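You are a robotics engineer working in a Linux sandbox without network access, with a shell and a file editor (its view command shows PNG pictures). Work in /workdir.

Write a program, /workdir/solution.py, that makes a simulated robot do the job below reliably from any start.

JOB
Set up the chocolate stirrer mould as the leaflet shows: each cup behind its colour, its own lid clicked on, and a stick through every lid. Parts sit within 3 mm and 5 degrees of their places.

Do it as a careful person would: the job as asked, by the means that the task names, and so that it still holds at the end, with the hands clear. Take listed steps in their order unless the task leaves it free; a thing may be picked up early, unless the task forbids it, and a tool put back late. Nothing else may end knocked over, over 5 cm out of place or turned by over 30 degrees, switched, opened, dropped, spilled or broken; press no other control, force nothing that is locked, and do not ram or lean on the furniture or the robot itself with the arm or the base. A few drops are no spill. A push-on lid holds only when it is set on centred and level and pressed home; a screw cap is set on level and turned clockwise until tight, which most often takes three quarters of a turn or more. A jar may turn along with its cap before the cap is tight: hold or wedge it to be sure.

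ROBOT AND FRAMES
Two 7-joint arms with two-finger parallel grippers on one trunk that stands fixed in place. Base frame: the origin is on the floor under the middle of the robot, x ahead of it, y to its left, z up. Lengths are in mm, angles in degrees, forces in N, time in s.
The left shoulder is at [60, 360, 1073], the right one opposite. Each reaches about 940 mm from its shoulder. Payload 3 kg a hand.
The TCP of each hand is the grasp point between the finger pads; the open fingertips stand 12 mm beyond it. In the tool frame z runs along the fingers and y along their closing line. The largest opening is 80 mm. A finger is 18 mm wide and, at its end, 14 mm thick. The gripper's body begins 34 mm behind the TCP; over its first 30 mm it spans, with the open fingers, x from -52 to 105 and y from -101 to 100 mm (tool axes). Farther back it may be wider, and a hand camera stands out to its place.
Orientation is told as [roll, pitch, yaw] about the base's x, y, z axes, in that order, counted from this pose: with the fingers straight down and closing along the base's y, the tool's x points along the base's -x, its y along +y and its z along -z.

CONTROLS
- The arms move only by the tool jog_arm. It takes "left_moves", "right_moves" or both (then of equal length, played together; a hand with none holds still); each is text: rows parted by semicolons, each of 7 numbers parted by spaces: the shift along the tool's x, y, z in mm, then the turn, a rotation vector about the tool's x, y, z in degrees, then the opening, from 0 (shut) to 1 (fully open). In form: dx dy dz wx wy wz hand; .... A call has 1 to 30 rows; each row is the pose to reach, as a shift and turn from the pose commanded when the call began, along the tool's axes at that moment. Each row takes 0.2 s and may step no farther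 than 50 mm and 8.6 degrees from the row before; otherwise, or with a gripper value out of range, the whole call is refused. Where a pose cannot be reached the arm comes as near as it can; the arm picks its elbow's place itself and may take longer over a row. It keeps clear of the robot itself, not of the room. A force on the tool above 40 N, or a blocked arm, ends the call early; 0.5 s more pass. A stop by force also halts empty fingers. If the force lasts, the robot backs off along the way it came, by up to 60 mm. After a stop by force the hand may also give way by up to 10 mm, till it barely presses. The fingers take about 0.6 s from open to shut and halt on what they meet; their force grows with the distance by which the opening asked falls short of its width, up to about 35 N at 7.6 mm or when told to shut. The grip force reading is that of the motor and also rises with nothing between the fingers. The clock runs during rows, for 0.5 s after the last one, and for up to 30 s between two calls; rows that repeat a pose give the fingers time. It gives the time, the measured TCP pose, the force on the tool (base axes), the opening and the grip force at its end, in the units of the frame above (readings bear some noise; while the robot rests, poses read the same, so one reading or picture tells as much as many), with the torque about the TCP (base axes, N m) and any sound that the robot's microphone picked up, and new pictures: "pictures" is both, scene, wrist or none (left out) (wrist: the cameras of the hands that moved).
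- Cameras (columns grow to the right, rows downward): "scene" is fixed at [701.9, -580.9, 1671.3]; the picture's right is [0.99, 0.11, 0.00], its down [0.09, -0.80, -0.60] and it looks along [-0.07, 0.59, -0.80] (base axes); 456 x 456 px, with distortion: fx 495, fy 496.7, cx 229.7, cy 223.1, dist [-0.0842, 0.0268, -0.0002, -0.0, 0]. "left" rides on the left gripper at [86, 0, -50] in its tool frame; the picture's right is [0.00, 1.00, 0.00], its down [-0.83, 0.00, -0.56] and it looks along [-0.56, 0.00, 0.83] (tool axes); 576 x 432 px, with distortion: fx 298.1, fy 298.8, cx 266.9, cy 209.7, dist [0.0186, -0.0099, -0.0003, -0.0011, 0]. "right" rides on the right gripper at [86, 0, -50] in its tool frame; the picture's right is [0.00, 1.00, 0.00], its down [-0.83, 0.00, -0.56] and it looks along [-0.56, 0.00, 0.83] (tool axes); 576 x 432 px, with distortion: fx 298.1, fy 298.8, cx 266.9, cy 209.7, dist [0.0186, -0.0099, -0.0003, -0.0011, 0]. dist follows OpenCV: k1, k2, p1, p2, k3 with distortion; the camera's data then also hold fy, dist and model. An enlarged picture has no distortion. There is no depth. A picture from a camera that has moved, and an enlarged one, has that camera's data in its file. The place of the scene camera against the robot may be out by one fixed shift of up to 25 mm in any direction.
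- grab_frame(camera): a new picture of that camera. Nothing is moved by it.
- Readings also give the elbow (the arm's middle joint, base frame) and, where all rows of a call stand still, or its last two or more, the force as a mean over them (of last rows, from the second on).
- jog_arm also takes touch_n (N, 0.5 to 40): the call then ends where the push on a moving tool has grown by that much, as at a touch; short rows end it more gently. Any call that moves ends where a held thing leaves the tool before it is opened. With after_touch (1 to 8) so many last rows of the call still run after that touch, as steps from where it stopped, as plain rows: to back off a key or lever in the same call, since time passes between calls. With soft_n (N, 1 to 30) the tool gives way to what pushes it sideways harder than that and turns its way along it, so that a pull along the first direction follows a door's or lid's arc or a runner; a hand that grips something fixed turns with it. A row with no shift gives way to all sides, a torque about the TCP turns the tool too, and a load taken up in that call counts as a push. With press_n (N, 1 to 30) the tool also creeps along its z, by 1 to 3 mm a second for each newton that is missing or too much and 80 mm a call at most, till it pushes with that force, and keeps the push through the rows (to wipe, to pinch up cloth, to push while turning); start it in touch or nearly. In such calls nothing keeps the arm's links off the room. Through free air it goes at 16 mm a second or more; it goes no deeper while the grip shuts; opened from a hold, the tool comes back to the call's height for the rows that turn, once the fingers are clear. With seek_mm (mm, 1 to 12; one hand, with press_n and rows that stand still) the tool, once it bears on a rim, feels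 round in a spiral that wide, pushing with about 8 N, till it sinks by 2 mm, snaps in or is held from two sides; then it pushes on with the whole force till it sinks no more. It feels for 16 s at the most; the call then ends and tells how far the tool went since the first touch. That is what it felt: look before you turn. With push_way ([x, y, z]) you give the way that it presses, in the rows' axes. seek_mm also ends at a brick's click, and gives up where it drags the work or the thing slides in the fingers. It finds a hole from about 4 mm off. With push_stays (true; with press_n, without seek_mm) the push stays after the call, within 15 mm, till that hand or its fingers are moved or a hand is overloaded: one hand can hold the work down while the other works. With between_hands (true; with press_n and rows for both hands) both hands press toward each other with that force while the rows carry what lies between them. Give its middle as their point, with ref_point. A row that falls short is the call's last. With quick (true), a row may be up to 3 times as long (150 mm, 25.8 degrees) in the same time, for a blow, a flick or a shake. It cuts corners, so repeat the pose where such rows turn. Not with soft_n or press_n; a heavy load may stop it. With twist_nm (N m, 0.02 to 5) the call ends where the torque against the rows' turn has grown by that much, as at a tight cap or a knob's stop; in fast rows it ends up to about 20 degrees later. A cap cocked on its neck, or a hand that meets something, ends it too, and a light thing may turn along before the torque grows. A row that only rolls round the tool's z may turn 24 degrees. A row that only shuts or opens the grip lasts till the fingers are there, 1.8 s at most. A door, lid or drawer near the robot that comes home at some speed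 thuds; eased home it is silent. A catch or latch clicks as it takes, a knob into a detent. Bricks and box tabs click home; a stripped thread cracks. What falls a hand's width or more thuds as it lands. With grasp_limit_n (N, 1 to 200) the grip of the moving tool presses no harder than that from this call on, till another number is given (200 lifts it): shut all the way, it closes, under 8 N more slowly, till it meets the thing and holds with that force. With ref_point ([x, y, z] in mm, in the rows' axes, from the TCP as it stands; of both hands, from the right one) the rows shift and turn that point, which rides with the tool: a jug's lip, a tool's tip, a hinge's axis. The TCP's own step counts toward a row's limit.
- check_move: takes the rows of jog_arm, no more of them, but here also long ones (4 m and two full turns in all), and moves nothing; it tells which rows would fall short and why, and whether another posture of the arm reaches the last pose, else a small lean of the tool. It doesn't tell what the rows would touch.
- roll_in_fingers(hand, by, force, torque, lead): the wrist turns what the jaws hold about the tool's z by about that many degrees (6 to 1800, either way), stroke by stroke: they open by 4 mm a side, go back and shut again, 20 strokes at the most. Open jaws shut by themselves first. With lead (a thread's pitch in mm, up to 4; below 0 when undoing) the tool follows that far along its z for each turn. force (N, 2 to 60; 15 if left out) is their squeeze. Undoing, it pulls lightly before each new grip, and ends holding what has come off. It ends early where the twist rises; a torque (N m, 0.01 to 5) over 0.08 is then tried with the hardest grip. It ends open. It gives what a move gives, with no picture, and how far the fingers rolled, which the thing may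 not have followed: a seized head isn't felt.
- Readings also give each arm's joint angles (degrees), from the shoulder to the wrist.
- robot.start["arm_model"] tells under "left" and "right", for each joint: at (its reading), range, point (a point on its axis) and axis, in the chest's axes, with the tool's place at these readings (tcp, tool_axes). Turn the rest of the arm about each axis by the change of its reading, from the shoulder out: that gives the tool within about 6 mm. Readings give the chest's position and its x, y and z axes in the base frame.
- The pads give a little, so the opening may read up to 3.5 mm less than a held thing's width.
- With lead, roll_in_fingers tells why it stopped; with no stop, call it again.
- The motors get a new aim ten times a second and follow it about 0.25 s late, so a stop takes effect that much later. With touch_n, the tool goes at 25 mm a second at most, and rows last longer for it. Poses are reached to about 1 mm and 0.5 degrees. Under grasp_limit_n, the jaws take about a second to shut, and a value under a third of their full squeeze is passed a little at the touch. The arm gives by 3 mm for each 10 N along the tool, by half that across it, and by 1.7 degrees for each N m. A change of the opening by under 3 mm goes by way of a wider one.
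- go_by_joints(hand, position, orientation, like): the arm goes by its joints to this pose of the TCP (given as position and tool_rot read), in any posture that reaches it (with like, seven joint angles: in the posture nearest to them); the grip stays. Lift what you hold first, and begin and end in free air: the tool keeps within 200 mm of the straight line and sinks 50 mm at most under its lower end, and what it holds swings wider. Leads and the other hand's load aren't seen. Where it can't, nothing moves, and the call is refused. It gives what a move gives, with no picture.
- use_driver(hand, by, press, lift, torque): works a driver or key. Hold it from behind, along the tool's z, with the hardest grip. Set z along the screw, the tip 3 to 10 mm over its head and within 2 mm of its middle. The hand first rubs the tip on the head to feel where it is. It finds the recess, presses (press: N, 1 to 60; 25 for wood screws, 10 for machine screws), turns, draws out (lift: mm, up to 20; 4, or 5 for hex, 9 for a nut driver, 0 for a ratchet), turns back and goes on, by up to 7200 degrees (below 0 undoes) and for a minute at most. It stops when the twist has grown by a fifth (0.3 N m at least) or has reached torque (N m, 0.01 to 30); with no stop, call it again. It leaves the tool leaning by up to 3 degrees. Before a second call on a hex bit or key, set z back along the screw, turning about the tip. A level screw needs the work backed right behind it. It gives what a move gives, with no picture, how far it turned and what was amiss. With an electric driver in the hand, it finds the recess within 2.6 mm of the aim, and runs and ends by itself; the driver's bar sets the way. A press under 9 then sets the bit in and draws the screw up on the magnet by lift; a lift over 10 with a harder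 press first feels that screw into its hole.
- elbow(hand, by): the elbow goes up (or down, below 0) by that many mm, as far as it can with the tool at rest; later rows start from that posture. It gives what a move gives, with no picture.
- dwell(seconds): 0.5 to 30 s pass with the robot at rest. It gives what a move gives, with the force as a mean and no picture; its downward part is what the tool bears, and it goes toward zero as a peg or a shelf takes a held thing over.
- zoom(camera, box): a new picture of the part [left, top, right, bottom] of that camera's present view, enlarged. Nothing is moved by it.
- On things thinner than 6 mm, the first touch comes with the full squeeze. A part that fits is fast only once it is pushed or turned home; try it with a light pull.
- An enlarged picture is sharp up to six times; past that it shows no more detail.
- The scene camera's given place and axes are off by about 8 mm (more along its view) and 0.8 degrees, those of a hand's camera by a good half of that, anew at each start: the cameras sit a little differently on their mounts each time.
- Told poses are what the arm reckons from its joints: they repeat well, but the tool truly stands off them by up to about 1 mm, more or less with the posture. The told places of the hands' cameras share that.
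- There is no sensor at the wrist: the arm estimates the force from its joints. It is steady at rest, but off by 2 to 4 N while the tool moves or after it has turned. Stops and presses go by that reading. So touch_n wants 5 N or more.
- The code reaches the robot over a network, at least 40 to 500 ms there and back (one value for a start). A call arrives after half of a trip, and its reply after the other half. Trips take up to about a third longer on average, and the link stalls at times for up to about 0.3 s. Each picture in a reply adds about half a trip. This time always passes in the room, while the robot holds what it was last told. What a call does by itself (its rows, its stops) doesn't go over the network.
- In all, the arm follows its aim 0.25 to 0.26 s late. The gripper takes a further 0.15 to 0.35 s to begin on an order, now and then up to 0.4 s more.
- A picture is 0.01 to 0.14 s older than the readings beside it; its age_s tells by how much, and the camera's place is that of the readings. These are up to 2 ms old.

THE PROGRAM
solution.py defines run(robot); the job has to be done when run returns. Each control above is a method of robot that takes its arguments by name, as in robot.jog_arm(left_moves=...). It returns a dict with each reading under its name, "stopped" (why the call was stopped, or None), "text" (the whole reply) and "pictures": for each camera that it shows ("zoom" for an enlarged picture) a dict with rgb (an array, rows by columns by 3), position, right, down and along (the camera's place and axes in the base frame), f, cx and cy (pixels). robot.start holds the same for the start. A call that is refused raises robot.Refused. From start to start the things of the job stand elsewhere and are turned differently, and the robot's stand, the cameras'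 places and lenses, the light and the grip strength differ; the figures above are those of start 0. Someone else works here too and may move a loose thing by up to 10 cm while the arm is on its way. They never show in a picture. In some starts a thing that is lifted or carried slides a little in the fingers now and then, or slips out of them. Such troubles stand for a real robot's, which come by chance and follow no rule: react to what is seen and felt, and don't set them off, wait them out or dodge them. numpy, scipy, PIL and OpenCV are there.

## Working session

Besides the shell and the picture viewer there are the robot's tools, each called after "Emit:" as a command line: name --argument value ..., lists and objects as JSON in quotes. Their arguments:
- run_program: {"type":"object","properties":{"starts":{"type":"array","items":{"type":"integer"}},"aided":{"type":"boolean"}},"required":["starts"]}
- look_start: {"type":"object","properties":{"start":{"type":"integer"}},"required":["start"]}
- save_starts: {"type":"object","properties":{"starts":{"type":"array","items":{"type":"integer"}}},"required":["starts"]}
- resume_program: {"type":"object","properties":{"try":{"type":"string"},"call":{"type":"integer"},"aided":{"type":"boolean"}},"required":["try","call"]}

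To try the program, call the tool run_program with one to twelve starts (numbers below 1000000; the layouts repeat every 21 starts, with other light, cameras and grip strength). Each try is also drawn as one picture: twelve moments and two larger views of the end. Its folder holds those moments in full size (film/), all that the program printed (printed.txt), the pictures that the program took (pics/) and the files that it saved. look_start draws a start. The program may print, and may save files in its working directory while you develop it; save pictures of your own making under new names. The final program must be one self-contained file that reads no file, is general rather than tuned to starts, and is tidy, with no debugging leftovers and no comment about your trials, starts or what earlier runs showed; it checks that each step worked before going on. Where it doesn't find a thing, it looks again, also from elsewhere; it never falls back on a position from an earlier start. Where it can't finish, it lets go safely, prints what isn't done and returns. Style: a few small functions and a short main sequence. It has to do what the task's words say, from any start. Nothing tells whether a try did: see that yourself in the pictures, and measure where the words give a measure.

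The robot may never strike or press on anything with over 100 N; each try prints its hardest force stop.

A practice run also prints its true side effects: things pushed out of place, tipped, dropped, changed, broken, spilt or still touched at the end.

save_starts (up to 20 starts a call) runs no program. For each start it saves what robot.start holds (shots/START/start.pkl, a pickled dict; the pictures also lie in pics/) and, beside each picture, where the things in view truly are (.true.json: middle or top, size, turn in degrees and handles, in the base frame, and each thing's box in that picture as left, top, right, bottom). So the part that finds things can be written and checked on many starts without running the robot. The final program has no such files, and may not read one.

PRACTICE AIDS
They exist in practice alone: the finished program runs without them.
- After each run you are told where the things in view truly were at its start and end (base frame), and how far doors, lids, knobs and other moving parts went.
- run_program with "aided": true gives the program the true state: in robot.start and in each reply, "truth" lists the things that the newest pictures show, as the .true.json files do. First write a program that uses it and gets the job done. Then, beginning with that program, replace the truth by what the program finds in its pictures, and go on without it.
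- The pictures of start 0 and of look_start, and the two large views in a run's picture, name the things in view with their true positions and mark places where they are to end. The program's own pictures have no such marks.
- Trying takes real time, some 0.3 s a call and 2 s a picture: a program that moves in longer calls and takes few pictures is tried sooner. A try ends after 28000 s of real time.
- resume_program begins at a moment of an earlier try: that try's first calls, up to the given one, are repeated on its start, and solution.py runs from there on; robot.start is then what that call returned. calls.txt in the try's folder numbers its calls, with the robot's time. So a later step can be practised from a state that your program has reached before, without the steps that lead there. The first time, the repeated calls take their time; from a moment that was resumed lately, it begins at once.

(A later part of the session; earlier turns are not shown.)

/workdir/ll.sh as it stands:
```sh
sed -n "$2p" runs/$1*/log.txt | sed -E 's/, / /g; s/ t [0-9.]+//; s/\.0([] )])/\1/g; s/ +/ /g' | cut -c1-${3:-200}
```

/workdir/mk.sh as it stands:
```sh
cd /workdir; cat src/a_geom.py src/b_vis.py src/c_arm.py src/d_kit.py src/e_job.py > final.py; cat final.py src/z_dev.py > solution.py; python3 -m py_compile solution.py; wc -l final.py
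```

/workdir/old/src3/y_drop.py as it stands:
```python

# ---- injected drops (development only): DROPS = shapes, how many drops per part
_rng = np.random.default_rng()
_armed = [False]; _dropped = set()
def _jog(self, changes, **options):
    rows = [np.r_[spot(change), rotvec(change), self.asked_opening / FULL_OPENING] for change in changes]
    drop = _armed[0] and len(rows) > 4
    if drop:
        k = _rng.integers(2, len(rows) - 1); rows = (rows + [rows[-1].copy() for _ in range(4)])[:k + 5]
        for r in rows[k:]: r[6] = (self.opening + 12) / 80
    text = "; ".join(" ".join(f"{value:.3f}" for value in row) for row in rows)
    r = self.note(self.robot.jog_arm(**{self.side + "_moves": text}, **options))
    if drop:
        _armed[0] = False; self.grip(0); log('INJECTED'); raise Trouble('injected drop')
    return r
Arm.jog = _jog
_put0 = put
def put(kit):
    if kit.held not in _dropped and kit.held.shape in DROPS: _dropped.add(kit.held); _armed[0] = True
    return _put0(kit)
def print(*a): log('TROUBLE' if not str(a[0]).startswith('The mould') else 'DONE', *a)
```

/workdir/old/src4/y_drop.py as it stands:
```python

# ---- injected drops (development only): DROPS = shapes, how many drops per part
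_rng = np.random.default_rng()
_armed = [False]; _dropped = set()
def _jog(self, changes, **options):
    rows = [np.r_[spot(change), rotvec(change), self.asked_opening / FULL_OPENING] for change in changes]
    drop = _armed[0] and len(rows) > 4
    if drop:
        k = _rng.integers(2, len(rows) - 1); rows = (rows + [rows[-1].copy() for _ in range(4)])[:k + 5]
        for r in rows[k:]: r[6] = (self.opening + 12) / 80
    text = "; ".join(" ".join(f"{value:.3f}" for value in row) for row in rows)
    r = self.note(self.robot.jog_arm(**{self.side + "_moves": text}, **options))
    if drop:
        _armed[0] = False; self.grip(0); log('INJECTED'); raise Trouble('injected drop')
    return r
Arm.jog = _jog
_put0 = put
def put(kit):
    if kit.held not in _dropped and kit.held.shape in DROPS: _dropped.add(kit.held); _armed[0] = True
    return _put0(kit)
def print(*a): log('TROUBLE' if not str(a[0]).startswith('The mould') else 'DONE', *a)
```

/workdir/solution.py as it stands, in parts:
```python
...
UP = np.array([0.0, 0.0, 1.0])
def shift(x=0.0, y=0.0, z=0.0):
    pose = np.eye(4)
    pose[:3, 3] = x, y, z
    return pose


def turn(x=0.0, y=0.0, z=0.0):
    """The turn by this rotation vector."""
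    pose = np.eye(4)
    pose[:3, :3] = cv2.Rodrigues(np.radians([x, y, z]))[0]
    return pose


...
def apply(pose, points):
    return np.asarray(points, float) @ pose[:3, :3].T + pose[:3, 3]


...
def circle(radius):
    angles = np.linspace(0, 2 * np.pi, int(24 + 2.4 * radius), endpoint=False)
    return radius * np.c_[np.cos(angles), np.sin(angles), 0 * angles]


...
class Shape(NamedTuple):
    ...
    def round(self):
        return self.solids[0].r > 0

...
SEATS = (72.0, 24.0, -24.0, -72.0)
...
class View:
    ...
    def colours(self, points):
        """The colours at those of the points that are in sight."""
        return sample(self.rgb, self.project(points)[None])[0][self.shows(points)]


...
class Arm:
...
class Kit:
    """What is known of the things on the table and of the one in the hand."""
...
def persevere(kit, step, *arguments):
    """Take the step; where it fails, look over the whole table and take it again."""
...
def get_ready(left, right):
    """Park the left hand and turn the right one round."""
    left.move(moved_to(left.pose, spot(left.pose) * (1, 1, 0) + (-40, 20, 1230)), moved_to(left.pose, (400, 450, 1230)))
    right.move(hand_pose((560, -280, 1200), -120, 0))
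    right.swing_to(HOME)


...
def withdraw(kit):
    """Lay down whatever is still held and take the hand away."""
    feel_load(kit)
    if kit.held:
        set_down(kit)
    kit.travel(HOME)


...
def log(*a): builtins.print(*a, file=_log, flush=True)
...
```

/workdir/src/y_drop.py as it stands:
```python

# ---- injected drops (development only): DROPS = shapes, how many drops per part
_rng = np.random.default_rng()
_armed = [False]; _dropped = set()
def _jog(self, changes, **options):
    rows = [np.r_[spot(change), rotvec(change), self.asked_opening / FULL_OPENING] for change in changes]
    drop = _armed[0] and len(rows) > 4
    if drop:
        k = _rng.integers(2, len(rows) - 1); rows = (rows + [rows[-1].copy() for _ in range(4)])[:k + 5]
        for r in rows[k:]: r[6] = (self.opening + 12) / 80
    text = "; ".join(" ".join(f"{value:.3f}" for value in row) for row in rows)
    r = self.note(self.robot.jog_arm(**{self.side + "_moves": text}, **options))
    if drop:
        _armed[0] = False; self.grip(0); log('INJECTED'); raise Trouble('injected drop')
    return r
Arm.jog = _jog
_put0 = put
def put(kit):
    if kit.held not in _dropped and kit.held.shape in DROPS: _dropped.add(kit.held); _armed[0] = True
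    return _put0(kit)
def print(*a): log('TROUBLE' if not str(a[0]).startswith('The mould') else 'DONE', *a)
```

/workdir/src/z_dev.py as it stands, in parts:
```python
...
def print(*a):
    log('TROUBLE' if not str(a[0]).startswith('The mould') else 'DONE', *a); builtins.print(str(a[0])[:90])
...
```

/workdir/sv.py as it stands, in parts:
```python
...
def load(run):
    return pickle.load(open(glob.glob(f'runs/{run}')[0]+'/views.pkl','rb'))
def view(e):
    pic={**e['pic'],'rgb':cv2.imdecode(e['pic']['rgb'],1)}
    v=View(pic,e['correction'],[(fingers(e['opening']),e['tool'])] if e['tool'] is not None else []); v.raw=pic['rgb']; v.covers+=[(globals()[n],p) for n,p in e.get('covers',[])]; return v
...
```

```bash
cd /workdir && cat >> src/z_dev.py <<'E'
_states = []; _survey = Kit.survey
def _keep(kit):
    _states.append(dict(call=kit.arm.robot.n, state=[(t.name, t.seated, t.loose, t.seat) for t in [kit.table, kit.leaflet, kit.stand, kit.block] + kit.parts], whites=kit.whites, correction=kit.arm.correction, arm_model=kit.arm.robot.start['arm_model'], footholds=kit.footholds))
    pickle.dump(_states, open('states.pkl', 'wb')); return _survey(kit)
Kit.survey = _keep
E
cat > res2.py <<'E'
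# python3 res2.py <run dir> <index of survey> [names to skip]
import sys,pickle,base64,os
S=pickle.load(open(f'runs/{sys.argv[1]}/states.pkl','rb')); print([s['call'] for s in S]); S=S[int(sys.argv[2])]; S['skip']=sys.argv[3:]
os.system('sh mk.sh; cat src/x_res.py >> solution.py'); open('solution.py','a').write('STATE = %r\n'%base64.b64encode(pickle.dumps(S)))
print('call',S['call'])
E
python3 - <<'E'
import pickle, numpy as np
from sv import *
V=load('036_start23'); c=V[69]['covers']; print([(n,np.round(p[:3,3])) for n,p in c])
P=[p for n,p in c]
start=pickle.load(open('shots/2/start.pkl','rb'))
order=['green','orange','cream','brown']
st=[('table',False,shift(617,-90,850)@turn(z=-45),None),('leaflet',False,P[0],None),('stand',False,P[1],None),('stick block',False,P[2],None),('plate',True,None,shift(z=40))]
st+=[(o+' cup',o!='brown',None,shift(x,0,-20)) for o,x in zip(order,SEATS)]
st+=[(o+' lid',False,p,shift(z=33.2)) for o,p in zip(order,P[7:11])]
st+=[('stick for the '+o+' lid',False,p,shift(z=-29)) for o,p in zip(order,P[11:15])]
for i in range(8): print(i,V[i]['pic']['f'],V[i]['tool'] is None)
v=view(V[5]); whites=v.colours(apply(shift(617,-90,850),circle(140)))
F=[np.array(x,float) for x in [(617,-90),(533,-106),(441,41),(593,-165),(437,-50),(747,-227),(830,-200),(632,-233),(685,-292)]]
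pickle.dump([dict(call=175,state=st,whites=whites,correction=V[69]['correction'],arm_model=start['arm_model'],footholds=F)],open('runs/036_start23/states.pkl','wb'))
E
python3 res2.py 036_start23 0 "green lid" "orange lid" "cream lid" "brown lid"; sed -n 173,177p runs/036_start23/calls.txt
```

```text
[('LEAFLET', array([737.,  13., 850.])), ('STAND', array([680., -20., 850.])), ('BLOCK', array([495.,  95., 850.])), ('PLATE', array([680., -20., 890.])), ('CUP', array([736., -65., 870.])), ('CUP', array([699., -35., 870.])), ('CUP', array([662.,  -5., 870.])), ('LID', array([ 685., -293.,  850.])), ('LID', array([ 632., -235.,  850.])), ('LID', array([ 830., -201.,  850.])), ('LID', array([ 747., -228.,  850.])), ('STICK', array([493., 127., 856.])), ('STICK', array([463.,  96., 856.])), ('STICK', array([528.,  94., 856.])), ('STICK', array([497.,  63., 856.]))]
0 298.1 True
1 298.1 True
2 299.4 False
3 1119.4 False
4 1114.3 False
5 299.4 False
6 961.1 False
7 966.3 False
1254 final.py
[175]
call 175
173 266.5 s zoom
174 269.5 s jog_arm
175 270.7 s dwell
176 273.4 s jog_arm
177 276.4 s jog_arm
```

Emit:
resume_program --try "036_start23" --call 175 --aided true

```text
start 23: the program ran to its end; ended at 508 s after 155 calls; force stops 0; side effects: none; picture: runs/038_start23/film.png
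truly, at the start (base frame, mm): mould stand middle [680.0, -19.0, 878.0], turned -39.0 degrees; four-hole plate middle [617.0, -90.0, 855.0], turned -45.0 degrees; brown mould cup middle [533.0, -106.0, 869.0], turned -37.0 degrees; wooden stirrer stick middle [493.0, 130.0, 901.0], turned -44.0 degrees; cream mould cup middle [441.0, 41.0, 869.0], turned -53.0 degrees; wooden stirrer stick middle [528.0, 96.0, 901.0], turned -44.0 degrees; orange mould cup middle [593.0, -165.0, 869.0], turned 152.0 degrees; wooden stirrer stick middle [463.0, 98.0, 901.0], turned -44.0 degrees; green mould cup middle [437.0, -50.0, 869.0], turned -45.0 degrees; wooden stirrer stick middle [498.0, 65.0, 901.0], turned -44.0 degrees; brown mould lid middle [747.0, -227.0, 857.0], turned -50.0 degrees; cream mould lid middle [830.0, -200.0, 857.0], turned -36.0 degrees; orange mould lid middle [632.0, -233.0, 857.0], turned -47.0 degrees; green mould lid middle [685.0, -292.0, 857.0], turned -137.0 degrees; stick block middle [495.0, 97.0, 864.0], turned -44.0 degrees; leaflet middle [805.0, 85.0, 983.0], turned -44.0 degrees
truly, at the end (base frame, mm): mould stand middle [680.0, -19.0, 878.0], turned -39.0 degrees; four-hole plate middle [681.0, -19.0, 895.0], turned -39.0 degrees; brown mould cup middle [625.0, 27.0, 889.0], turned 126.0 degrees; wooden stirrer stick middle [493.0, 130.0, 901.0], turned -44.0 degrees; cream mould cup middle [663.0, -3.0, 889.0], turned -108.0 degrees; wooden stirrer stick middle [528.0, 96.0, 901.0], turned -44.0 degrees; orange mould cup middle [699.0, -34.0, 889.0], turned 122.0 degrees; wooden stirrer stick middle [463.0, 98.0, 901.0], turned -44.0 degrees; green mould cup middle [737.0, -64.0, 889.0], turned -78.0 degrees; wooden stirrer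 stick middle [498.0, 65.0, 901.0], turned -44.0 degrees; brown mould lid middle [747.0, -227.0, 857.0], turned -50.0 degrees; cream mould lid middle [830.0, -200.0, 857.0], turned -36.0 degrees; orange mould lid middle [632.0, -233.0, 857.0], turned -47.0 degrees; green mould lid middle [685.0, -292.0, 857.0], turned -137.0 degrees; leaflet middle [805.0, 85.0, 983.0], turned -44.0 degrees; stick block middle [495.0, 97.0, 864.0], turned -44.0 degrees
Setback: the brown cup is not where it was expected
Setback: stopped in row 7 (right hand): the held thing left the tool; the commanded pose i
```

```bash
cd /workdir && python3 rs.py '038*'; grep -E '^>' runs/038*/log.txt | tr '\n' ' '
```

```text
== runs/038_start23
brown cup: pick c1 h50 t0 w9; @622 -89 869 0 81 pick c-70 h67 t45 w33.8; SD none; SD c4 h6 t-24 w40.4; @567 -130 869 0 0 pick c2 h24 t20 w40.4; 102:!the brown cup is not where it was expected @640 -103 869 0 0; @640 -103 869 0 0 pick c2 h24 t20 w40.4; 134:!stopped in row 7 (right hand): the held thing le @640 -103 869 0 0; @640 -103 869 0 0 pick c2 h24 t20 w40.4; 
> survey cpu 1 > pick brown cup cpu 9 > set_down cpu 10 > let_go cpu 14 > survey cpu 14 > pick brown cup cpu 22 > set_down cpu 23 > let_go cpu 23 > survey cpu 23 > pick brown cup cpu 27 > survey cpu 33 > pick brown cup cpu 37 > put cpu 40 > survey cpu 41 > pick brown cup cpu 44 > put cpu 48 > let_go cpu 49 > withdraw cpu 49 
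```

```bash
cd /workdir && sh ll.sh 038_start23 120,150 170; sh ll.sh 036_start23 1118,1133 170
```

```text
 match v46 CUP [ 640.3 -103. 849.6] d [ 0.3 1.1 -0.4] lean 0.2 su 1.00/1.00 n2
 #99 jog [641.4 -102.2 911.2] [0.3 19.8 -155.8] F [-0.4 -1.1 0.5] op 49.8 q [-36 43 62 117 -67 36 -137] 
 match v47 CUP [ 640.3 -103.3 849.9] d [ 0.1 -0.3 -0.1] lean 0 su 0.96/0.96 n2
 #102 jog [641.5 -103.3 897.1] [-0.2 20 -156] F [1.8 -0.1 0.2] op 49.8 q [-35 44 60 117 -69 34 -136] {'touch_n': 10} 
 #103 jog [640.3 -103.4 895.9] [-0.2 20 -155.9] F [0.9 0 0.5] op 49.8 q [-35 44 60 117 -69 34 -136] 
 #105 jog [641.4 -102.4 895.7] [0.3 19.8 -156.3] F [0.4 -1.1 0.1] op 49.8 q [-35 44 60 117 -69 35 -135] 
 #107 jog [641.3 -102.9 896.4] [-0.2 20.1 -155.9] F [-0.1 -0.4 -0.5] op 49.8 q [-35 44 60 117 -69 34 -136] 
 #109 jog [641.4 -103 896.4] [-0.2 20.1 -155.9] F [0.4 -0.4 -0.5] op 39.1 q [-35 44 60 117 -69 34 -136] {'grasp_limit_n': 12} 
 TRUTH brown cup [(640 -103 870 0 0)]
 #110 jog [641.3 -103 905.7] [-0.2 20 -156] F [2.1 0.3 -1.5] op 39.1 q [-36 43 61 117 -67 35 -137] 
 TRUTH brown cup [(640 -103 879 0 0)]
 check_grip v48 CUP [ 640.2 -103.1 859.4] d [ 0.1 -0.1 -0.1] lean 0.1 su 1.00/1.00 n1
> put cpu 40
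 #113 jog [617.8 -51 947.3] [-0.5 20.5 -169] F [0.7 0.3 -0.9] op 19.4 q [-30 36 63 117 -63 40 -120] {'stopped': 'stopped in row 7 (right hand): the held thing left the to
 TRUTH brown cup [(640 -103 869 0 0)]
TROUBLE Setback: stopped in row 7 (right hand): the held thing left the tool; the commanded pose is now the measured one
> survey cpu 41
 #115 jog [574.1 -61.5 1069.7] [-0.4 20.5 -168.8] F [0.6 -0.3 -0.4] op 0 q [-55 26 92 122 -47 48 -129] 
 #116 jog [620.4 -89.2 1190.6] [0 34.1 -155] F [0.4 -0.7 -0.8] op 0 q [-67 34 105 116 -53 46 -146] 
 match v50 PLATE [680. -19.8 889.1] d [-0.1 0.1 -0.9] lean 0 su 0.94/0.94 n2
 match v51 BLOCK [495.2 94.8 850.2] d [-0.3 -0.1 0.2] lean 0 su 1.00/1.00 n2
 match v52 STICK [492.7 127.4 856. ] d [-0.7 -0.1 -0. ] lean 0.3 su 0.80/0.80 n2
 match v53 STICK [462.2 95.6 856. ] d [-0.6 -0.2 -0. ] lean 0.4 su 0.81/0.81 n2
 match v54 STICK [527.3 94.3 856. ] d [-0.6 -0. -0. ] lean 0.3 su 0.78/0.78 n2
 match v55 STICK [496.9 62.6 856. ] d [-0.5 -0.1 -0. ] lean 0.2 su 0.76/0.76 n2
 match v56 CUP [624. 19.9 870. ] d [-0.1 -5.6 -0. ] lean 0.2 su 0.23/0.14 n2
 match v57 CUP [ 639.7 -104.7 849.5] d [-0.4 -1. -0.5] lean 0.3 su 1.00/1.00 n2
table 850.0
 [('stand' [680 -20 850]) ('leaflet' [736 10 850]) ('brown cup' [640 -104 850]) ('stick for the green lid' [493 127 856]) ('stick for the orange lid' [463 96 856]) ('stic
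> pick brown cup cpu 44
PLAN pick cost 2 heading 24 tilt 20 roll 0 w 40.4 regrip 0 gaps [12. 12. 12.]
 #870 jog [621.9 -103 899.8] [0 -0.2 -155.7] F [0.5 -0.9 0.9] op 18.6 q [-29 44 60 109 -46 56 -151] 
 #872 jog [623.2 -104.3 900] [-0.2 0.5 -156.3] F [0.9 -0.2 -0.3] op 18.6 q [-30 44 60 109 -46 55 -151] 
 #874 jog [622.1 -103.3 899.7] [0 -0.2 -156.3] F [1.4 -1.2 -0.5] op 18.6 q [-29 44 60 109 -46 56 -151] 
 #876 jog [622.2 -103.4 899.8] [0 -0.2 -156.3] F [0.5 -0.7 -0.6] op 8.4 q [-29 44 60 109 -46 56 -151] {'grasp_limit_n': 12} 
 TRUTH brown cup [(616 -90 869 0 87)]
 #877 jog [622.4 -103.2 910.4] [0.1 -0.1 -156.3] F [0.2 -0.8 -1.2] op 1.5 q [-30 43 61 109 -45 57 -151] 
 TRUTH brown cup [(612 -81 869 0 81)]
> set_down cpu 235
PLAN set_down none
PLAN set_down none
PLAN set_down none
PLAN set_down cost 0 heading 24 tilt -0 roll -0 w 40.4 regrip 0 gaps [12. 12. 12.]
 #878 jog [622.5 -103.1 910.7] [0.1 -0.1 -156.2] F [0 -1.3 -0.7] op 0 q [-30 43 61 109 -45 57 -151] {'stopped': 'stopped in row 1 (right hand): the held thing left the to
 TRUTH brown cup [(628 -72 869 0 81)]
TROUBLE Setback: stopped in row 1 (right hand): the held thing left the tool; the commanded pose is now the measured one
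> survey cpu 236
```

```bash
cd /workdir && cat >> src/y_drop.py <<'E'
def _run(robot):
    kit = Kit(Arm(robot, "right")); get_ready(Arm(robot, "left"), kit.arm); persevere(kit, Kit.read_labels)
    for part in kit.parts:
        if part is not kit.plate and not part.base.seated: continue
        try: persevere(kit, install, part)
        except Trouble as t:
            log('TROUBLE', 'GAVE UP', part.name); withdraw(kit)
            for group in (kit.cups, kit.lids, kit.sticks): group[:] = [p for p in group if p.pose is not None]
    withdraw(kit)
ATTEMPTS = 4
E
sh mk.sh; cat src/y_drop.py >> solution.py; echo "DROPS = (CUP, LID, STICK)" >> solution.py
```

```text
1254 final.py
```

Emit:
run_program --starts '[2,3,13,15,16,17]' --aided true

```text
start 2: the program ran to its end; ended at 2645 s after 1598 calls; force stops 0; side effects: none; picture: runs/039_start2/film.png
truly, at the start (base frame, mm): mould stand middle [680.0, -19.0, 878.0], turned -39.0 degrees; four-hole plate middle [617.0, -90.0, 855.0], turned -45.0 degrees; brown mould cup middle [533.0, -106.0, 869.0], turned -37.0 degrees; wooden stirrer stick middle [493.0, 130.0, 901.0], turned -44.0 degrees; cream mould cup middle [441.0, 41.0, 869.0], turned -53.0 degrees; wooden stirrer stick middle [528.0, 97.0, 901.0], turned -44.0 degrees; orange mould cup middle [593.0, -165.0, 869.0], turned 152.0 degrees; wooden stirrer stick middle [463.0, 98.0, 901.0], turned -44.0 degrees; green mould cup middle [437.0, -50.0, 869.0], turned -45.0 degrees; wooden stirrer stick middle [497.0, 65.0, 901.0], turned -44.0 degrees; brown mould lid middle [747.0, -227.0, 857.0], turned -50.0 degrees; cream mould lid middle [830.0, -200.0, 857.0], turned -35.0 degrees; orange mould lid middle [632.0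, -233.0, 857.0], turned -47.0 degrees; green mould lid middle [685.0, -292.0, 857.0], turned -137.0 degrees; stick block middle [495.0, 97.0, 864.0], turned -44.0 degrees; leaflet middle [805.0, 85.0, 983.0], turned -44.0 degrees
truly, at the end (base frame, mm): mould stand middle [680.0, -19.0, 878.0], turned -39.0 degrees; four-hole plate middle [681.0, -18.0, 895.0], turned -39.0 degrees; brown mould cup middle [624.0, 28.0, 889.0], turned -163.0 degrees; wooden stirrer stick middle [493.0, 130.0, 901.0], turned -44.0 degrees; cream mould cup middle [662.0, -2.0, 889.0], turned -108.0 degrees; wooden stirrer stick middle [494.0, 43.0, 855.0], turned -102.0 degrees; orange mould cup middle [699.0, -33.0, 889.0], turned 81.0 degrees; wooden stirrer stick middle [625.0, 28.0, 919.0], turned 44.0 degrees; green mould cup middle [680.0, -155.0, 869.0], turned 72.0 degrees; wooden stirrer stick middle [549.0, -62.0, 855.0], turned 46.0 degrees; brown mould lid middle [624.0, 28.0, 910.0], turned -76.0 degrees; cream mould lid middle [662.0, -2.0, 910.0], turned 176.0 degrees; orange mould lid middle [699.0, -33.0, 910.0], turned -54.0 degrees; green mould lid middle [685.0, -292.0, 857.0], turned -137.0 degrees; leaflet middle [805.0, 85.0, 983.0], turned -44.0 degrees; stick block middle [495.0, 97.0, 864.0], turned -44.0 degrees

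start 3: the program ran to its end; ended at 1891 s after 1097 calls; force stops 0; side effects: none; picture: runs/039_start3/film.png
truly, at the start (base frame, mm): mould stand middle [757.0, 43.0, 878.0], turned -49.0 degrees; four-hole plate middle [688.0, -19.0, 855.0], turned -45.0 degrees; brown mould cup middle [579.0, -57.0, 869.0], turned -46.0 degrees; wooden stirrer stick middle [608.0, 205.0, 901.0], turned -34.0 degrees; cream mould cup middle [467.0, 63.0, 869.0], turned -42.0 degrees; wooden stirrer stick middle [648.0, 178.0, 901.0], turned -34.0 degrees; orange mould cup middle [665.0, -96.0, 869.0], turned -111.0 degrees; wooden stirrer stick middle [584.0, 169.0, 901.0], turned -34.0 degrees; green mould cup middle [550.0, 122.0, 869.0], turned -33.0 degrees; wooden stirrer stick middle [624.0, 142.0, 901.0], turned -34.0 degrees; brown mould lid middle [899.0, -142.0, 857.0], turned -42.0 degrees; cream mould lid middle [812.0, -131.0, 857.0], turned -83.0 degrees; orange mould lid middle [733.0, -156.0, 857.0], turned -39.0 degrees; green mould lid middle [777.0, -225.0, 857.0], turned -30.0 degrees; stick block middle [616.0, 173.0, 864.0], turned -34.0 degrees; leaflet middle [882.0, 145.0, 983.0], turned -46.0 degrees
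truly, at the end (base frame, mm): mould stand middle [757.0, 43.0, 878.0], turned -49.0 degrees; four-hole plate middle [757.0, 43.0, 895.0], turned -49.0 degrees; brown mould cup middle [710.0, 99.0, 889.0], turned -132.0 degrees; wooden stirrer stick middle [803.0, -11.0, 919.0], turned 173.0 degrees; cream mould cup middle [740.0, 61.0, 889.0], turned -104.0 degrees; wooden stirrer stick middle [660.0, 135.0, 855.0], turned -19.0 degrees; orange mould cup middle [773.0, 26.0, 889.0], turned -162.0 degrees; wooden stirrer stick middle [773.0, 26.0, 919.0], turned -45.0 degrees; green mould cup middle [804.0, -11.0, 889.0], turned -82.0 degrees; wooden stirrer stick middle [667.0, 97.0, 860.0], turned -152.0 degrees; brown mould lid middle [710.0, 99.0, 910.0], turned 128.0 degrees; cream mould lid middle [740.0, 61.0, 910.0], turned -150.0 degrees; orange mould lid middle [773.0, 26.0, 910.0], turned 69.0 degrees; green mould lid middle [804.0, -11.0, 910.0], turned -46.0 degrees; stick block middle [617.0, 173.0, 864.0], turned -33.0 degrees; leaflet middle [882.0, 145.0, 983.0], turned -46.0 degrees

start 13: the program ran to its end; ended at 2382 s after 1577 calls; force stops 1, the hardest at 40 N; side effects: sm stick2 on the floor; picture: runs/039_start13/film.png
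truly, at the start (base frame, mm): mould stand middle [762.0, -33.0, 878.0], turned -49.0 degrees; four-hole plate middle [692.0, -103.0, 855.0], turned -45.0 degrees; brown mould cup middle [602.0, -120.0, 869.0], turned -42.0 degrees; wooden stirrer stick middle [554.0, 86.0, 901.0], turned -49.0 degrees; cream mould cup middle [499.0, -27.0, 869.0], turned 177.0 degrees; wooden stirrer stick middle [586.0, 50.0, 901.0], turned -49.0 degrees; orange mould cup middle [658.0, -170.0, 869.0], turned -18.0 degrees; wooden stirrer stick middle [521.0, 58.0, 901.0], turned -49.0 degrees; green mould cup middle [550.0, -71.0, 869.0], turned -50.0 degrees; wooden stirrer stick middle [552.0, 21.0, 901.0], turned -49.0 degrees; brown mould lid middle [810.0, -236.0, 857.0], turned -34.0 degrees; cream mould lid middle [930.0, -166.0, 857.0], turned -164.0 degrees; orange mould lid middle [719.0, -229.0, 857.0], turned -18.0 degrees; green mould lid middle [776.0, -309.0, 857.0], turned -26.0 degrees; stick block middle [553.0, 54.0, 864.0], turned -49.0 degrees; leaflet middle [843.0, 114.0, 983.0], turned -47.0 degrees
truly, at the end (base frame, mm): mould stand middle [762.0, -33.0, 878.0], turned -49.0 degrees; four-hole plate middle [763.0, -33.0, 895.0], turned -49.0 degrees; brown mould cup middle [606.0, 16.0, 869.0], turned -72.0 degrees; wooden stirrer stick middle [554.0, 87.0, 901.0], turned -50.0 degrees; cream mould cup middle [575.0, -23.0, 868.0], turned 112.0 degrees; wooden stirrer stick middle [585.0, 50.0, 901.0], turned -50.0 degrees; orange mould cup middle [779.0, -51.0, 889.0], turned -17.0 degrees; wooden stirrer stick middle [229.0, 163.0, 5.0], turned 50.0 degrees; green mould cup middle [691.0, -104.0, 868.0], turned -54.0 degrees; wooden stirrer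 stick middle [552.0, 21.0, 901.0], turned -50.0 degrees; brown mould lid middle [810.0, -236.0, 857.0], turned -34.0 degrees; cream mould lid middle [930.0, -166.0, 857.0], turned -164.0 degrees; orange mould lid middle [779.0, -51.0, 910.0], turned 12.0 degrees; green mould lid middle [776.0, -309.0, 857.0], turned -26.0 degrees; stick block middle [553.0, 54.0, 864.0], turned -50.0 degrees; leaflet middle [843.0, 114.0, 983.0], turned -47.0 degrees

start 15: the program ran to its end; ended at 2808 s after 1737 calls; force stops 0; side effects: none; picture: runs/039_start15/film.png
truly, at the start (base frame, mm): mould stand middle [755.0, 60.0, 878.0], turned -41.0 degrees; four-hole plate middle [694.0, -17.0, 855.0], turned -42.0 degrees; brown mould cup middle [619.0, -56.0, 869.0], turned -172.0 degrees; wooden stirrer stick middle [557.0, 183.0, 901.0], turned -51.0 degrees; cream mould cup middle [498.0, 98.0, 869.0], turned -44.0 degrees; wooden stirrer stick middle [587.0, 146.0, 901.0], turned -51.0 degrees; orange mould cup middle [673.0, -98.0, 869.0], turned -36.0 degrees; wooden stirrer stick middle [523.0, 155.0, 901.0], turned -51.0 degrees; green mould cup middle [533.0, 42.0, 869.0], turned -60.0 degrees; wooden stirrer stick middle [553.0, 118.0, 901.0], turned -51.0 degrees; brown mould lid middle [854.0, -170.0, 857.0], turned -65.0 degrees; cream mould lid middle [886.0, -81.0, 857.0], turned -9.0 degrees; orange mould lid middle [704.0, -156.0, 857.0], turned -29.0 degrees; green mould lid middle [765.0, -220.0, 857.0], turned -72.0 degrees; stick block middle [555.0, 150.0, 864.0], turned -51.0 degrees; leaflet middle [871.0, 164.0, 983.0], turned -45.0 degrees
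truly, at the end (base frame, mm): mould stand middle [755.0, 60.0, 878.0], turned -41.0 degrees; four-hole plate middle [755.0, 59.0, 895.0], turned -41.0 degrees; brown mould cup middle [700.0, 108.0, 889.0], turned 124.0 degrees; wooden stirrer stick middle [809.0, 12.0, 919.0], turned 80.0 degrees; cream mould cup middle [737.0, 75.0, 889.0], turned -100.0 degrees; wooden stirrer stick middle [509.0, 77.0, 855.0], turned 114.0 degrees; orange mould cup middle [773.0, 43.0, 889.0], turned -110.0 degrees; wooden stirrer stick middle [592.0, 106.0, 873.0], turned 75.0 degrees; green mould cup middle [809.0, 12.0, 889.0], turned 161.0 degrees; wooden stirrer stick middle [552.0, 57.0, 855.0], turned -46.0 degrees; brown mould lid middle [700.0, 108.0, 910.0], turned -101.0 degrees; cream mould lid middle [737.0, 75.0, 910.0], turned -67.0 degrees; orange mould lid middle [773.0, 43.0, 910.0], turned -84.0 degrees; green mould lid middle [809.0, 12.0, 910.0], turned -46.0 degrees; stick block middle [555.0, 150.0, 864.0], turned -51.0 degrees; leaflet middle [871.0, 164.0, 983.0], turned -45.0 degrees

start 16: the program ran to its end; ended at 1402 s after 977 calls; force stops 0; side effects: none; picture: runs/039_start16/film.png
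truly, at the start (base frame, mm): mould stand middle [794.0, 27.0, 878.0], turned -45.0 degrees; four-hole plate middle [733.0, -48.0, 855.0], turned -55.0 degrees; brown mould cup middle [642.0, -96.0, 869.0], turned -21.0 degrees; wooden stirrer stick middle [582.0, 150.0, 901.0], turned -44.0 degrees; cream mould cup middle [520.0, 24.0, 869.0], turned 66.0 degrees; wooden stirrer stick middle [616.0, 117.0, 901.0], turned -44.0 degrees; orange mould cup middle [694.0, -133.0, 869.0], turned 46.0 degrees; wooden stirrer stick middle [551.0, 119.0, 901.0], turned -44.0 degrees; green mould cup middle [563.0, -25.0, 869.0], turned -49.0 degrees; wooden stirrer stick middle [585.0, 85.0, 901.0], turned -44.0 degrees; brown mould lid middle [849.0, -175.0, 857.0], turned 22.0 degrees; cream mould lid middle [913.0, -140.0, 857.0], turned -54.0 degrees; orange mould lid middle [740.0, -182.0, 857.0], turned -55.0 degrees; green mould lid middle [823.0, -264.0, 857.0], turned -23.0 degrees; stick block middle [583.0, 118.0, 864.0], turned -44.0 degrees; leaflet middle [906.0, 128.0, 983.0], turned -45.0 degrees
truly, at the end (base frame, mm): mould stand middle [794.0, 27.0, 878.0], turned -45.0 degrees; four-hole plate middle [794.0, 28.0, 895.0], turned -46.0 degrees; brown mould cup middle [744.0, 80.0, 889.0], turned -94.0 degrees; wooden stirrer stick middle [836.0, -70.0, 855.0], turned -121.0 degrees; cream mould cup middle [777.0, 45.0, 889.0], turned 6.0 degrees; wooden stirrer stick middle [777.0, 45.0, 919.0], turned -164.0 degrees; orange mould cup middle [810.0, 10.0, 889.0], turned -30.0 degrees; wooden stirrer stick middle [810.0, 10.0, 919.0], turned -50.0 degrees; green mould cup middle [844.0, -24.0, 889.0], turned -81.0 degrees; wooden stirrer stick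 middle [744.0, 80.0, 919.0], turned 31.0 degrees; brown mould lid middle [744.0, 80.0, 910.0], turned -160.0 degrees; cream mould lid middle [777.0, 45.0, 910.0], turned 161.0 degrees; orange mould lid middle [810.0, 10.0, 910.0], turned -110.0 degrees; green mould lid middle [844.0, -24.0, 910.0], turned -35.0 degrees; stick block middle [583.0, 119.0, 864.0], turned -44.0 degrees; leaflet middle [906.0, 128.0, 983.0], turned -45.0 degrees

start 17: the program ran to its end; ended at 1729 s after 1133 calls; force stops 0; side effects: none; picture: runs/039_start17/film.png
truly, at the start (base frame, mm): mould stand middle [773.0, 48.0, 878.0], turned -43.0 degrees; four-hole plate middle [675.0, 4.0, 855.0], turned -47.0 degrees; brown mould cup middle [600.0, -23.0, 869.0], turned -49.0 degrees; wooden stirrer stick middle [600.0, 222.0, 901.0], turned -49.0 degrees; cream mould cup middle [510.0, 83.0, 869.0], turned -71.0 degrees; wooden stirrer stick middle [632.0, 186.0, 901.0], turned -49.0 degrees; orange mould cup middle [647.0, -95.0, 869.0], turned -49.0 degrees; wooden stirrer stick middle [567.0, 193.0, 901.0], turned -49.0 degrees; green mould cup middle [546.0, 26.0, 869.0], turned -41.0 degrees; wooden stirrer stick middle [599.0, 157.0, 901.0], turned -49.0 degrees; brown mould lid middle [804.0, -160.0, 857.0], turned 130.0 degrees; cream mould lid middle [878.0, -104.0, 857.0], turned -162.0 degrees; orange mould lid middle [691.0, -167.0, 857.0], turned -126.0 degrees; green mould lid middle [758.0, -212.0, 857.0], turned -50.0 degrees; stick block middle [600.0, 189.0, 864.0], turned -49.0 degrees; leaflet middle [871.0, 164.0, 983.0], turned -45.0 degrees
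truly, at the end (base frame, mm): mould stand middle [773.0, 48.0, 878.0], turned -43.0 degrees; four-hole plate middle [773.0, 48.0, 895.0], turned -43.0 degrees; brown mould cup middle [721.0, 97.0, 889.0], turned -69.0 degrees; wooden stirrer stick middle [826.0, -1.0, 919.0], turned -85.0 degrees; cream mould cup middle [586.0, 120.0, 868.0], turned 11.0 degrees; wooden stirrer stick middle [632.0, 186.0, 901.0], turned -49.0 degrees; orange mould cup middle [791.0, 31.0, 889.0], turned -90.0 degrees; wooden stirrer stick middle [715.0, 50.0, 855.0], turned -115.0 degrees; green mould cup middle [827.0, -1.0, 889.0], turned -163.0 degrees; wooden stirrer stick middle [720.0, 97.0, 919.0], turned -110.0 degrees; brown mould lid middle [721.0, 97.0, 910.0], turned 138.0 degrees; cream mould lid middle [878.0, -104.0, 857.0], turned -162.0 degrees; orange mould lid middle [791.0, 31.0, 910.0], turned -173.0 degrees; green mould lid middle [827.0, -1.0, 910.0], turned -55.0 degrees; stick block middle [600.0, 189.0, 864.0], turned -49.0 degrees; leaflet middle [871.0, 164.0, 983.0], turned -45.0 degrees
```

```bash
cd /workdir && python3 rs.py '039*'
```

```text
== runs/039_start13
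plate: 
green cup: DROP; @746 -127 869 0 81 pick c-45 h20 t0 w33.8; SD none; SD none; SD none; SD c28 h27 t-0 w40.4; @690 -99 868 0 81 pick c-49 h30 t0 w33.8; SD none; SD none; SD none; SD c28 h26 t-0 w40.4; @692 -105 868 0 81 pick c-49 h26 t0 w33.8; SD none; SD none; SD none; SD c28 h26 t-0 w40.4; @690 -106 869 0 81 pick c-49 h25 t0 w33.8; SD none; SD none; SD none; SD c28 h26 t-0 w40.4; @696 -112 869 0 81 pick c-49 h23 t0 w33.8; SD none; SD none; SD none; SD c28 h26 t1 w40.4; 336:!the green cup does not sit in its place @692 -105 868 0 81; @692 -105 868 0 81 pick c-49 h26 t0 w33.8; SD none; SD none; SD none; SD c28 h27 t-0 w40.4; @689 -101 869 0 81 pick c-49 h29 t0 w33.8; SD none; SD none; SD none; SD c28 h26 t0 w40.4; @691 -98 868 0 81 pick c-49 h30 t0 w33.8; SD none; SD none; SD none; SD c28 h26 t-0 w40.4; @691 -104 868 0 81 pick c-49 h27 t0 w33.8; SD none; SD none; SD none; SD c28 h27 t0 w40.4; @691 -105 868 0 81 pick c-49 h27 t0 w33.8; SD none; SD none; SD none; SD c28 h26 t-0 w40.4; @691 -105 869 0 81 pick c-49 h27 t0 w33.8; SD none; SD none; SD none; SD c28 h26 t-0 w40.4; @692 -104 868 0 81 pick c-49 h27 t0 w33.8; SD none; SD none; SD none; SD c28 h26 t0 w40.4; @692 -105 868 0 81 pick c-49 h27 t0 w33.8; SD none; SD none; SD none; SD c28 h26 t-0 w40.4; @692 -105 868 0 81 pick c-49 h27 t0 w33.8; SD none; SD none; SD none; SD c28 h26 t-0 w40.4; @692 -106 869 0 81 pick c-49 h25 t0 w33.8; SD none; SD none; SD none; SD c28 h27 t0 w40.4; 833:!GAVE UP green cup @691 -104 868 0 81; 
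orange cup: DROP; @723 -83 869 0 0 pick c0 h24 t20 w40.4; 
cream cup: DROP; @576 -23 869 0 81 pick none; 955:!there is no room to take hold of the cream cup @576 -23 869 0 81; @576 -23 869 0 81 pick none; @576 -23 869 0 81 pick none; 996:!GAVE UP cream cup @576 -23 869 0 81; 
brown cup: DROP; @606 16 869 0 81 pick none; 1043:!there is no room to take hold of the brown cup @606 16 869 0 81; @606 16 869 0 81 pick none; @606 16 869 0 81 pick none; 1084:!GAVE UP brown cup @606 16 869 0 81; 
orange lid: DROP; @730 -139 857 0 0 pick c8 h-0 t14 w38.5; 1176:!stopped in row 3 (right hand): the force on the  @779 -50 910 0 0; 
stick orange: DROP; 1343:!could not find the stick for the orange lid @229 163 5 0 87; 1556:!GAVE UP stick for the orange lid @229 163 5 0 87; 
== runs/039_start15
plate: 
green cup: DROP; @573 -3 869 0 81 pick c-61 h42 t45 w33.8; SD none; SD c10 h-11 t-24 w40.4; @564 18 869 0 0 pick c1 h36 t23 w40.4; 
orange cup: DROP; @731 51 919 0 0 pick c2 h31 t19 roll 1 w40.4; 
cream cup: DROP; @497 98 869 0 0 pick c2 h45 t20 w40.4; 
brown cup: DROP; @595 -23 869 0 81 pick c-72 h32 t45 w33.8; SD none; SD c4 h19 t-24 w40.4; @657 -74 869 0 0 pick c2 h24 t20 w40.4; 481:!the brown cup is not where it was expected @734 -110 869 0 0; @734 -110 869 0 0 pick c2 h21 t20 w40.4; 
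green lid: DROP; @735 -42 857 0 0 pick c0 h24 t23 w38.5; 
orange lid: DROP; @707 -117 857 0 0 pick c2 h21 t20 w38.5; 686:!stopped in row 11 (right hand): the held thing l @713 -52 857 0 0; @713 -52 857 0 0 pick c2 h24 t20 w38.5; 
cream lid: DROP; @882 -96 857 0 0 pick c5 h42 t32 w38.5; 
brown lid: DROP; @785 -78 857 0 0 pick c2 h21 t20 w38.5; 
stick green : DROP; @756 -34 855 0 87 pick c-126 h-58 t-24 w14; 
stick orange: DROP; @592 106 873 0 111 552 117 901 0 1 pick none; 1079:!there is no room to take hold of the stick for t @592 106 873 0 111 552 117 901 0 1; @592 106 873 0 111 552 117 901 0 1 pick none; @592 106 873 0 111 552 117 901 0 1 pick c-150 h-44 t-24 w14; 1218:!the stick for the orange lid is not where it was @592 106 873 0 111 552 117 901 0 1; 1219:!GAVE UP stick for the orange lid @592 106 873 0 111 552 117 901 0 1; 
stick cream : DROP; @533 42 855 0 87 pick none; 1304:!there is no room to take hold of the stick for t @533 42 855 0 87; 1413:!could not find the stick for the cream lid @533 42 855 0 87; @533 42 855 0 87 pick c-150 h-44 t-24 w14; 1442:!the stick for the cream lid is not where it was  @533 42 855 0 87; 1443:!GAVE UP stick for the cream lid @533 42 855 0 87; 
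stick brown : DROP; @509 77 855 0 87 552 57 855 0 87 pick c-150 h-44 t-24 w14; 1509:!the stick for the brown lid is not where it was  @509 77 855 0 87 552 57 855 0 87; @509 77 855 0 87 552 57 855 0 87 pick c6 h-23 t15 w14; @509 77 855 0 87 552 57 855 0 87 pick c37 h42 t0 w6; 1619:!GAVE UP stick for the brown lid @509 77 855 0 87 552 57 855 0 87; 
== runs/039_start16
plate: 35:!the plate is not where it was expected @717 -22 855 -55 0; @717 -22 855 -55 0 pick c0 h35 t20 w18; 
green cup: DROP; @600 -16 869 0 0 pick c1 h33 t26 w40.4; 
orange cup: DROP; @728 -20 869 0 0 pick c3 h27 t26 w40.4; 
cream cup: DROP; @543 28 869 0 0 pick c2 h39 t23 w40.4; 
brown cup: DROP; @639 -34 869 0 81 pick c-72 h15 t45 w33.8; SD none; SD c4 h-15 t-24 w40.4; @698 -76 869 0 0 pick c2 h24 t20 w40.4; 
green lid: DROP; @803 -87 857 0 0 pick c1 h21 t26 w38.5; 
orange lid: DROP; @760 -50 857 0 0 pick c2 h24 t26 w38.5; 
cream lid: DROP; @714 21 857 0 0 pick c2 h30 t23 w38.5; 
brown lid: DROP; @637 19 857 0 180 pick c2 h-80 t-25 w38.6; SD none; SD none; SD c2 h-10 t85 w38.5; @710 -31 857 0 0 pick c3 h27 t20 w38.5; 
stick green : DROP; @836 -70 855 0 87 pick none; 899:!there is no room to take hold of the stick for t @836 -70 855 0 87; @836 -70 855 0 87 pick none; @836 -70 855 0 87 pick none; 926:!GAVE UP stick for the green lid @836 -70 855 0 87; 
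stick orange: DROP; @661 1 855 0 87 pick c-135 h-117 t-24 w14; 
stick cream : DROP; @647 -65 855 0 87 pick c-142 h-97 t-24 w14; 
stick brown : DROP; @554 43 855 0 87 pick c-119 h-148 t-24 w14; 
== runs/039_start17
plate: 
green cup: DROP; @745 -39 869 0 81 pick c-64 h36 t30 w33.8; SD none; SD none; SD c16 h-72 t-28 w40.4; @719 -58 869 0 0 pick c1 h24 t26 w40.4; 
orange cup: DROP; @664 -71 869 0 0 pick c2 h24 t23 w40.4; 
cream cup: DROP; @571 104 869 0 81 pick c2 h49 t45 w9; 319:!the fingers missed the cream cup @586 120 868 0 81; 431:!could not find the cream cup @586 120 868 0 81; 540:!GAVE UP cream cup @586 120 868 0 81; 
brown cup: DROP; @638 25 869 0 0 pick c0 h33 t20 w40.4; 
green lid: DROP; @762 -190 857 0 0 pick c1 h12 t26 w38.5; 
orange lid: DROP; @713 -81 857 0 0 pick c2 h24 t23 w38.5; 
brown lid: DROP; @779 -112 857 0 0 pick c0 h18 t20 w38.5; 
stick green : DROP; @601 222 901 0 0 pick c0 h48 t23 w14; 
stick orange: DROP; @709 50 855 0 87 pick none; 991:!there is no room to take hold of the stick for t @709 50 855 0 87; @709 50 855 0 87 pick none; @709 50 855 0 87 pick none; 1018:!GAVE UP stick for the orange lid @709 50 855 0 87; 
stick brown : DROP; @545 48 855 0 87 pick c-122 h-142 t-24 w14; 
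== runs/039_start2
plate: 
green cup: DROP; @679 -175 869 0 180 pick c-15 h30 t30 w33.8; SD none; SD none; SD none; SD none; SD none; SD none; SD c6 h51 t30 w40.4; @679 -156 869 0 180 pick c-14 h50 t30 w33.8; SD none; SD none; SD none; SD none; SD none; SD none; SD c5 h47 t30 w40.4; @681 -154 870 0 180 pick c-14 h50 t30 w33.8; SD none; SD none; SD none; SD none; SD none; SD none; SD c6 h48 t30 roll 1 w40.4; @680 -154 869 0 180 pick c-14 h50 t30 w33.8; SD none; SD none; SD none; SD none; SD none; SD none; SD c6 h48 t30 w40.4; @680 -154 870 0 180 pick c-14 h50 t30 w33.8; SD none; SD none; SD none; SD none; SD none; SD none; SD c5 h45 t30 w40.4; 358:!the green cup does not sit in its place @681 -155 869 0 180; @681 -155 869 0 180 pick c-14 h50 t30 w33.8; SD none; SD none; SD none; SD none; SD none; SD none; SD c5 h45 t30 w40.4; @681 -154 869 0 180 pick c-14 h50 t30 w33.8; SD none; SD none; SD none; SD none; SD none; SD none; SD c5 h46 t30 w40.4; @680 -154 869 0 180 pick c-14 h50 t30 w33.8; SD none; SD none; SD none; SD none; SD none; SD none; SD c5 h46 t30 w40.4; @680 -154 871 0 180 pick c-14 h50 t30 w33.8; SD none; SD none; SD none; SD none; SD none; SD none; SD c6 h47 t30 w40.4; @680 -154 869 0 180 pick c-14 h50 t30 w33.8; SD none; SD none; SD none; SD none; SD none; SD none; SD c5 h47 t30 w40.4; @680 -154 870 0 180 pick c-14 h50 t30 w33.8; SD none; SD none; SD none; SD none; SD none; SD none; SD c5 h46 t30 w40.4; @679 -155 869 0 180 pick c-14 h50 t30 w33.8; SD none; SD none; SD none; SD none; SD none; SD none; SD c5 h47 t30 w40.4; @680 -154 869 0 180 pick c-14 h50 t30 w33.8; SD none; SD none; SD none; SD none; SD none; SD none; SD c5 h46 t30 w40.4; @680 -156 869 0 180 pick c-14 h50 t30 w33.8; SD none; SD none; SD none; SD none; SD none; SD none; SD c5 h47 t30 w40.4; @682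 -156 869 0 180 pick c-14 h50 t30 w33.8; SD none; SD none; SD none; SD none; SD none; SD none; SD c5 h45 t30 w40.4; 898:!GAVE UP green cup @680 -155 869 0 180; 
orange cup: DROP; @631 -97 869 0 81 pick c-62 h62 t30 w33.8; SD none; SD none; SD c7 h-24 t-27 w40.4; @606 -175 869 0 0 pick c0 h18 t20 w40.4; 
cream cup: DROP; @442 40 869 0 0 pick c2 h45 t20 w40.4; 
brown cup: DROP; @535 -107 869 0 81 pick c-70 h73 t45 w33.8; SD none; SD c4 h6 t-24 w40.4; @574 -129 869 0 0 pick c2 h24 t20 w40.4; 
orange lid: DROP; @640 -167 857 0 0 pick c0 h18 t20 w38.5; 
cream lid: DROP; @513 -68 857 0 0 pick c2 h33 t20 w38.5; 
brown lid: DROP; @733 -204 857 0 0 pick c2 h12 t20 w38.5; 
stick orange: DROP; @656 -61 883 0 46 pick none; 1543:!there is no room to take hold of the stick for t @656 -61 883 0 46; @656 -61 883 0 46 pick none; @656 -61 883 0 46 pick none; 1574:!GAVE UP stick for the orange lid @656 -61 883 0 46; 
stick cream : DROP; @494 43 855 0 87 pick none; 1616:!there is no room to take hold of the stick for t @494 43 855 0 87; @494 43 855 0 87 pick none; @494 43 855 0 87 pick none; 1704:!GAVE UP stick for the cream lid @494 43 855 0 87; 
stick brown : DROP; @549 -62 855 0 87 pick c73 h-102 t0 w6; SD c26 h65 t41 w14; @587 -164 855 0 87 pick c-138 h-118 t-24 w14; 
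== runs/039_start3
plate: 
green cup: 82:!the green cup is not where it was expected @525 52 869 0 0; @525 52 869 0 0 pick c1 h42 t20 w40.4; DROP; @599 32 869 0 0 pick c1 h36 t20 w40.4; 
orange cup: DROP; @675 -75 869 0 0 pick c2 h24 t20 w40.4; 
cream cup: DROP; @569 71 869 0 81 pick c-69 h-9 t45 w33.8; SD none; SD c5 h11 t-24 w40.4; @667 -104 869 0 0 pick c3 h24 t20 w40.4; 
brown cup: DROP; @665 113 919 0 0 pick c3 h27 t19 w40.4; 
green lid: DROP; @771 -157 857 0 0 pick c1 h15 t20 w38.5; 
orange lid: DROP; @704 12 857 0 180 pick c16 h-130 t-25 w38.6; SD none; SD none; SD c2 h-9 t85 w38.5; @664 -49 868 0 90 pick c11 h-38 t0 w38.6; SD none; SD c1 h38 t57 w38.5; @681 -29 857 0 0 pick c2 h27 t20 w38.5; 
cream lid: DROP; @730 -18 857 0 0 pick c3 h27 t20 w38.5; 
brown lid: DROP; @842 -109 857 0 0 pick c4 h42 t23 w38.5; 
stick green : DROP; @703 -57 855 0 87 pick c-145 h-87 t-24 w14; 
stick orange: DROP; @584 167 901 0 3 pick c0 h44 t20 w14; 
stick cream : DROP; @663 134 855 0 87 pick none; 1135:!there is no room to take hold of the stick for t @663 134 855 0 87; @663 134 855 0 87 pick none; @663 134 855 0 87 pick none; 1158:!GAVE UP stick for the cream lid @663 134 855 0 87; 
stick brown : DROP; @660 135 855 0 87 667 97 860 0 94 pick none; 1203:!there is no room to take hold of the stick for t @660 135 855 0 87 667 97 860 0 94; @660 135 855 0 87 667 97 860 0 94 pick none; @660 135 855 0 87 667 97 860 0 94 pick none; 1226:!GAVE UP stick for the brown lid @660 135 855 0 87 667 97 860 0 94; 
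```

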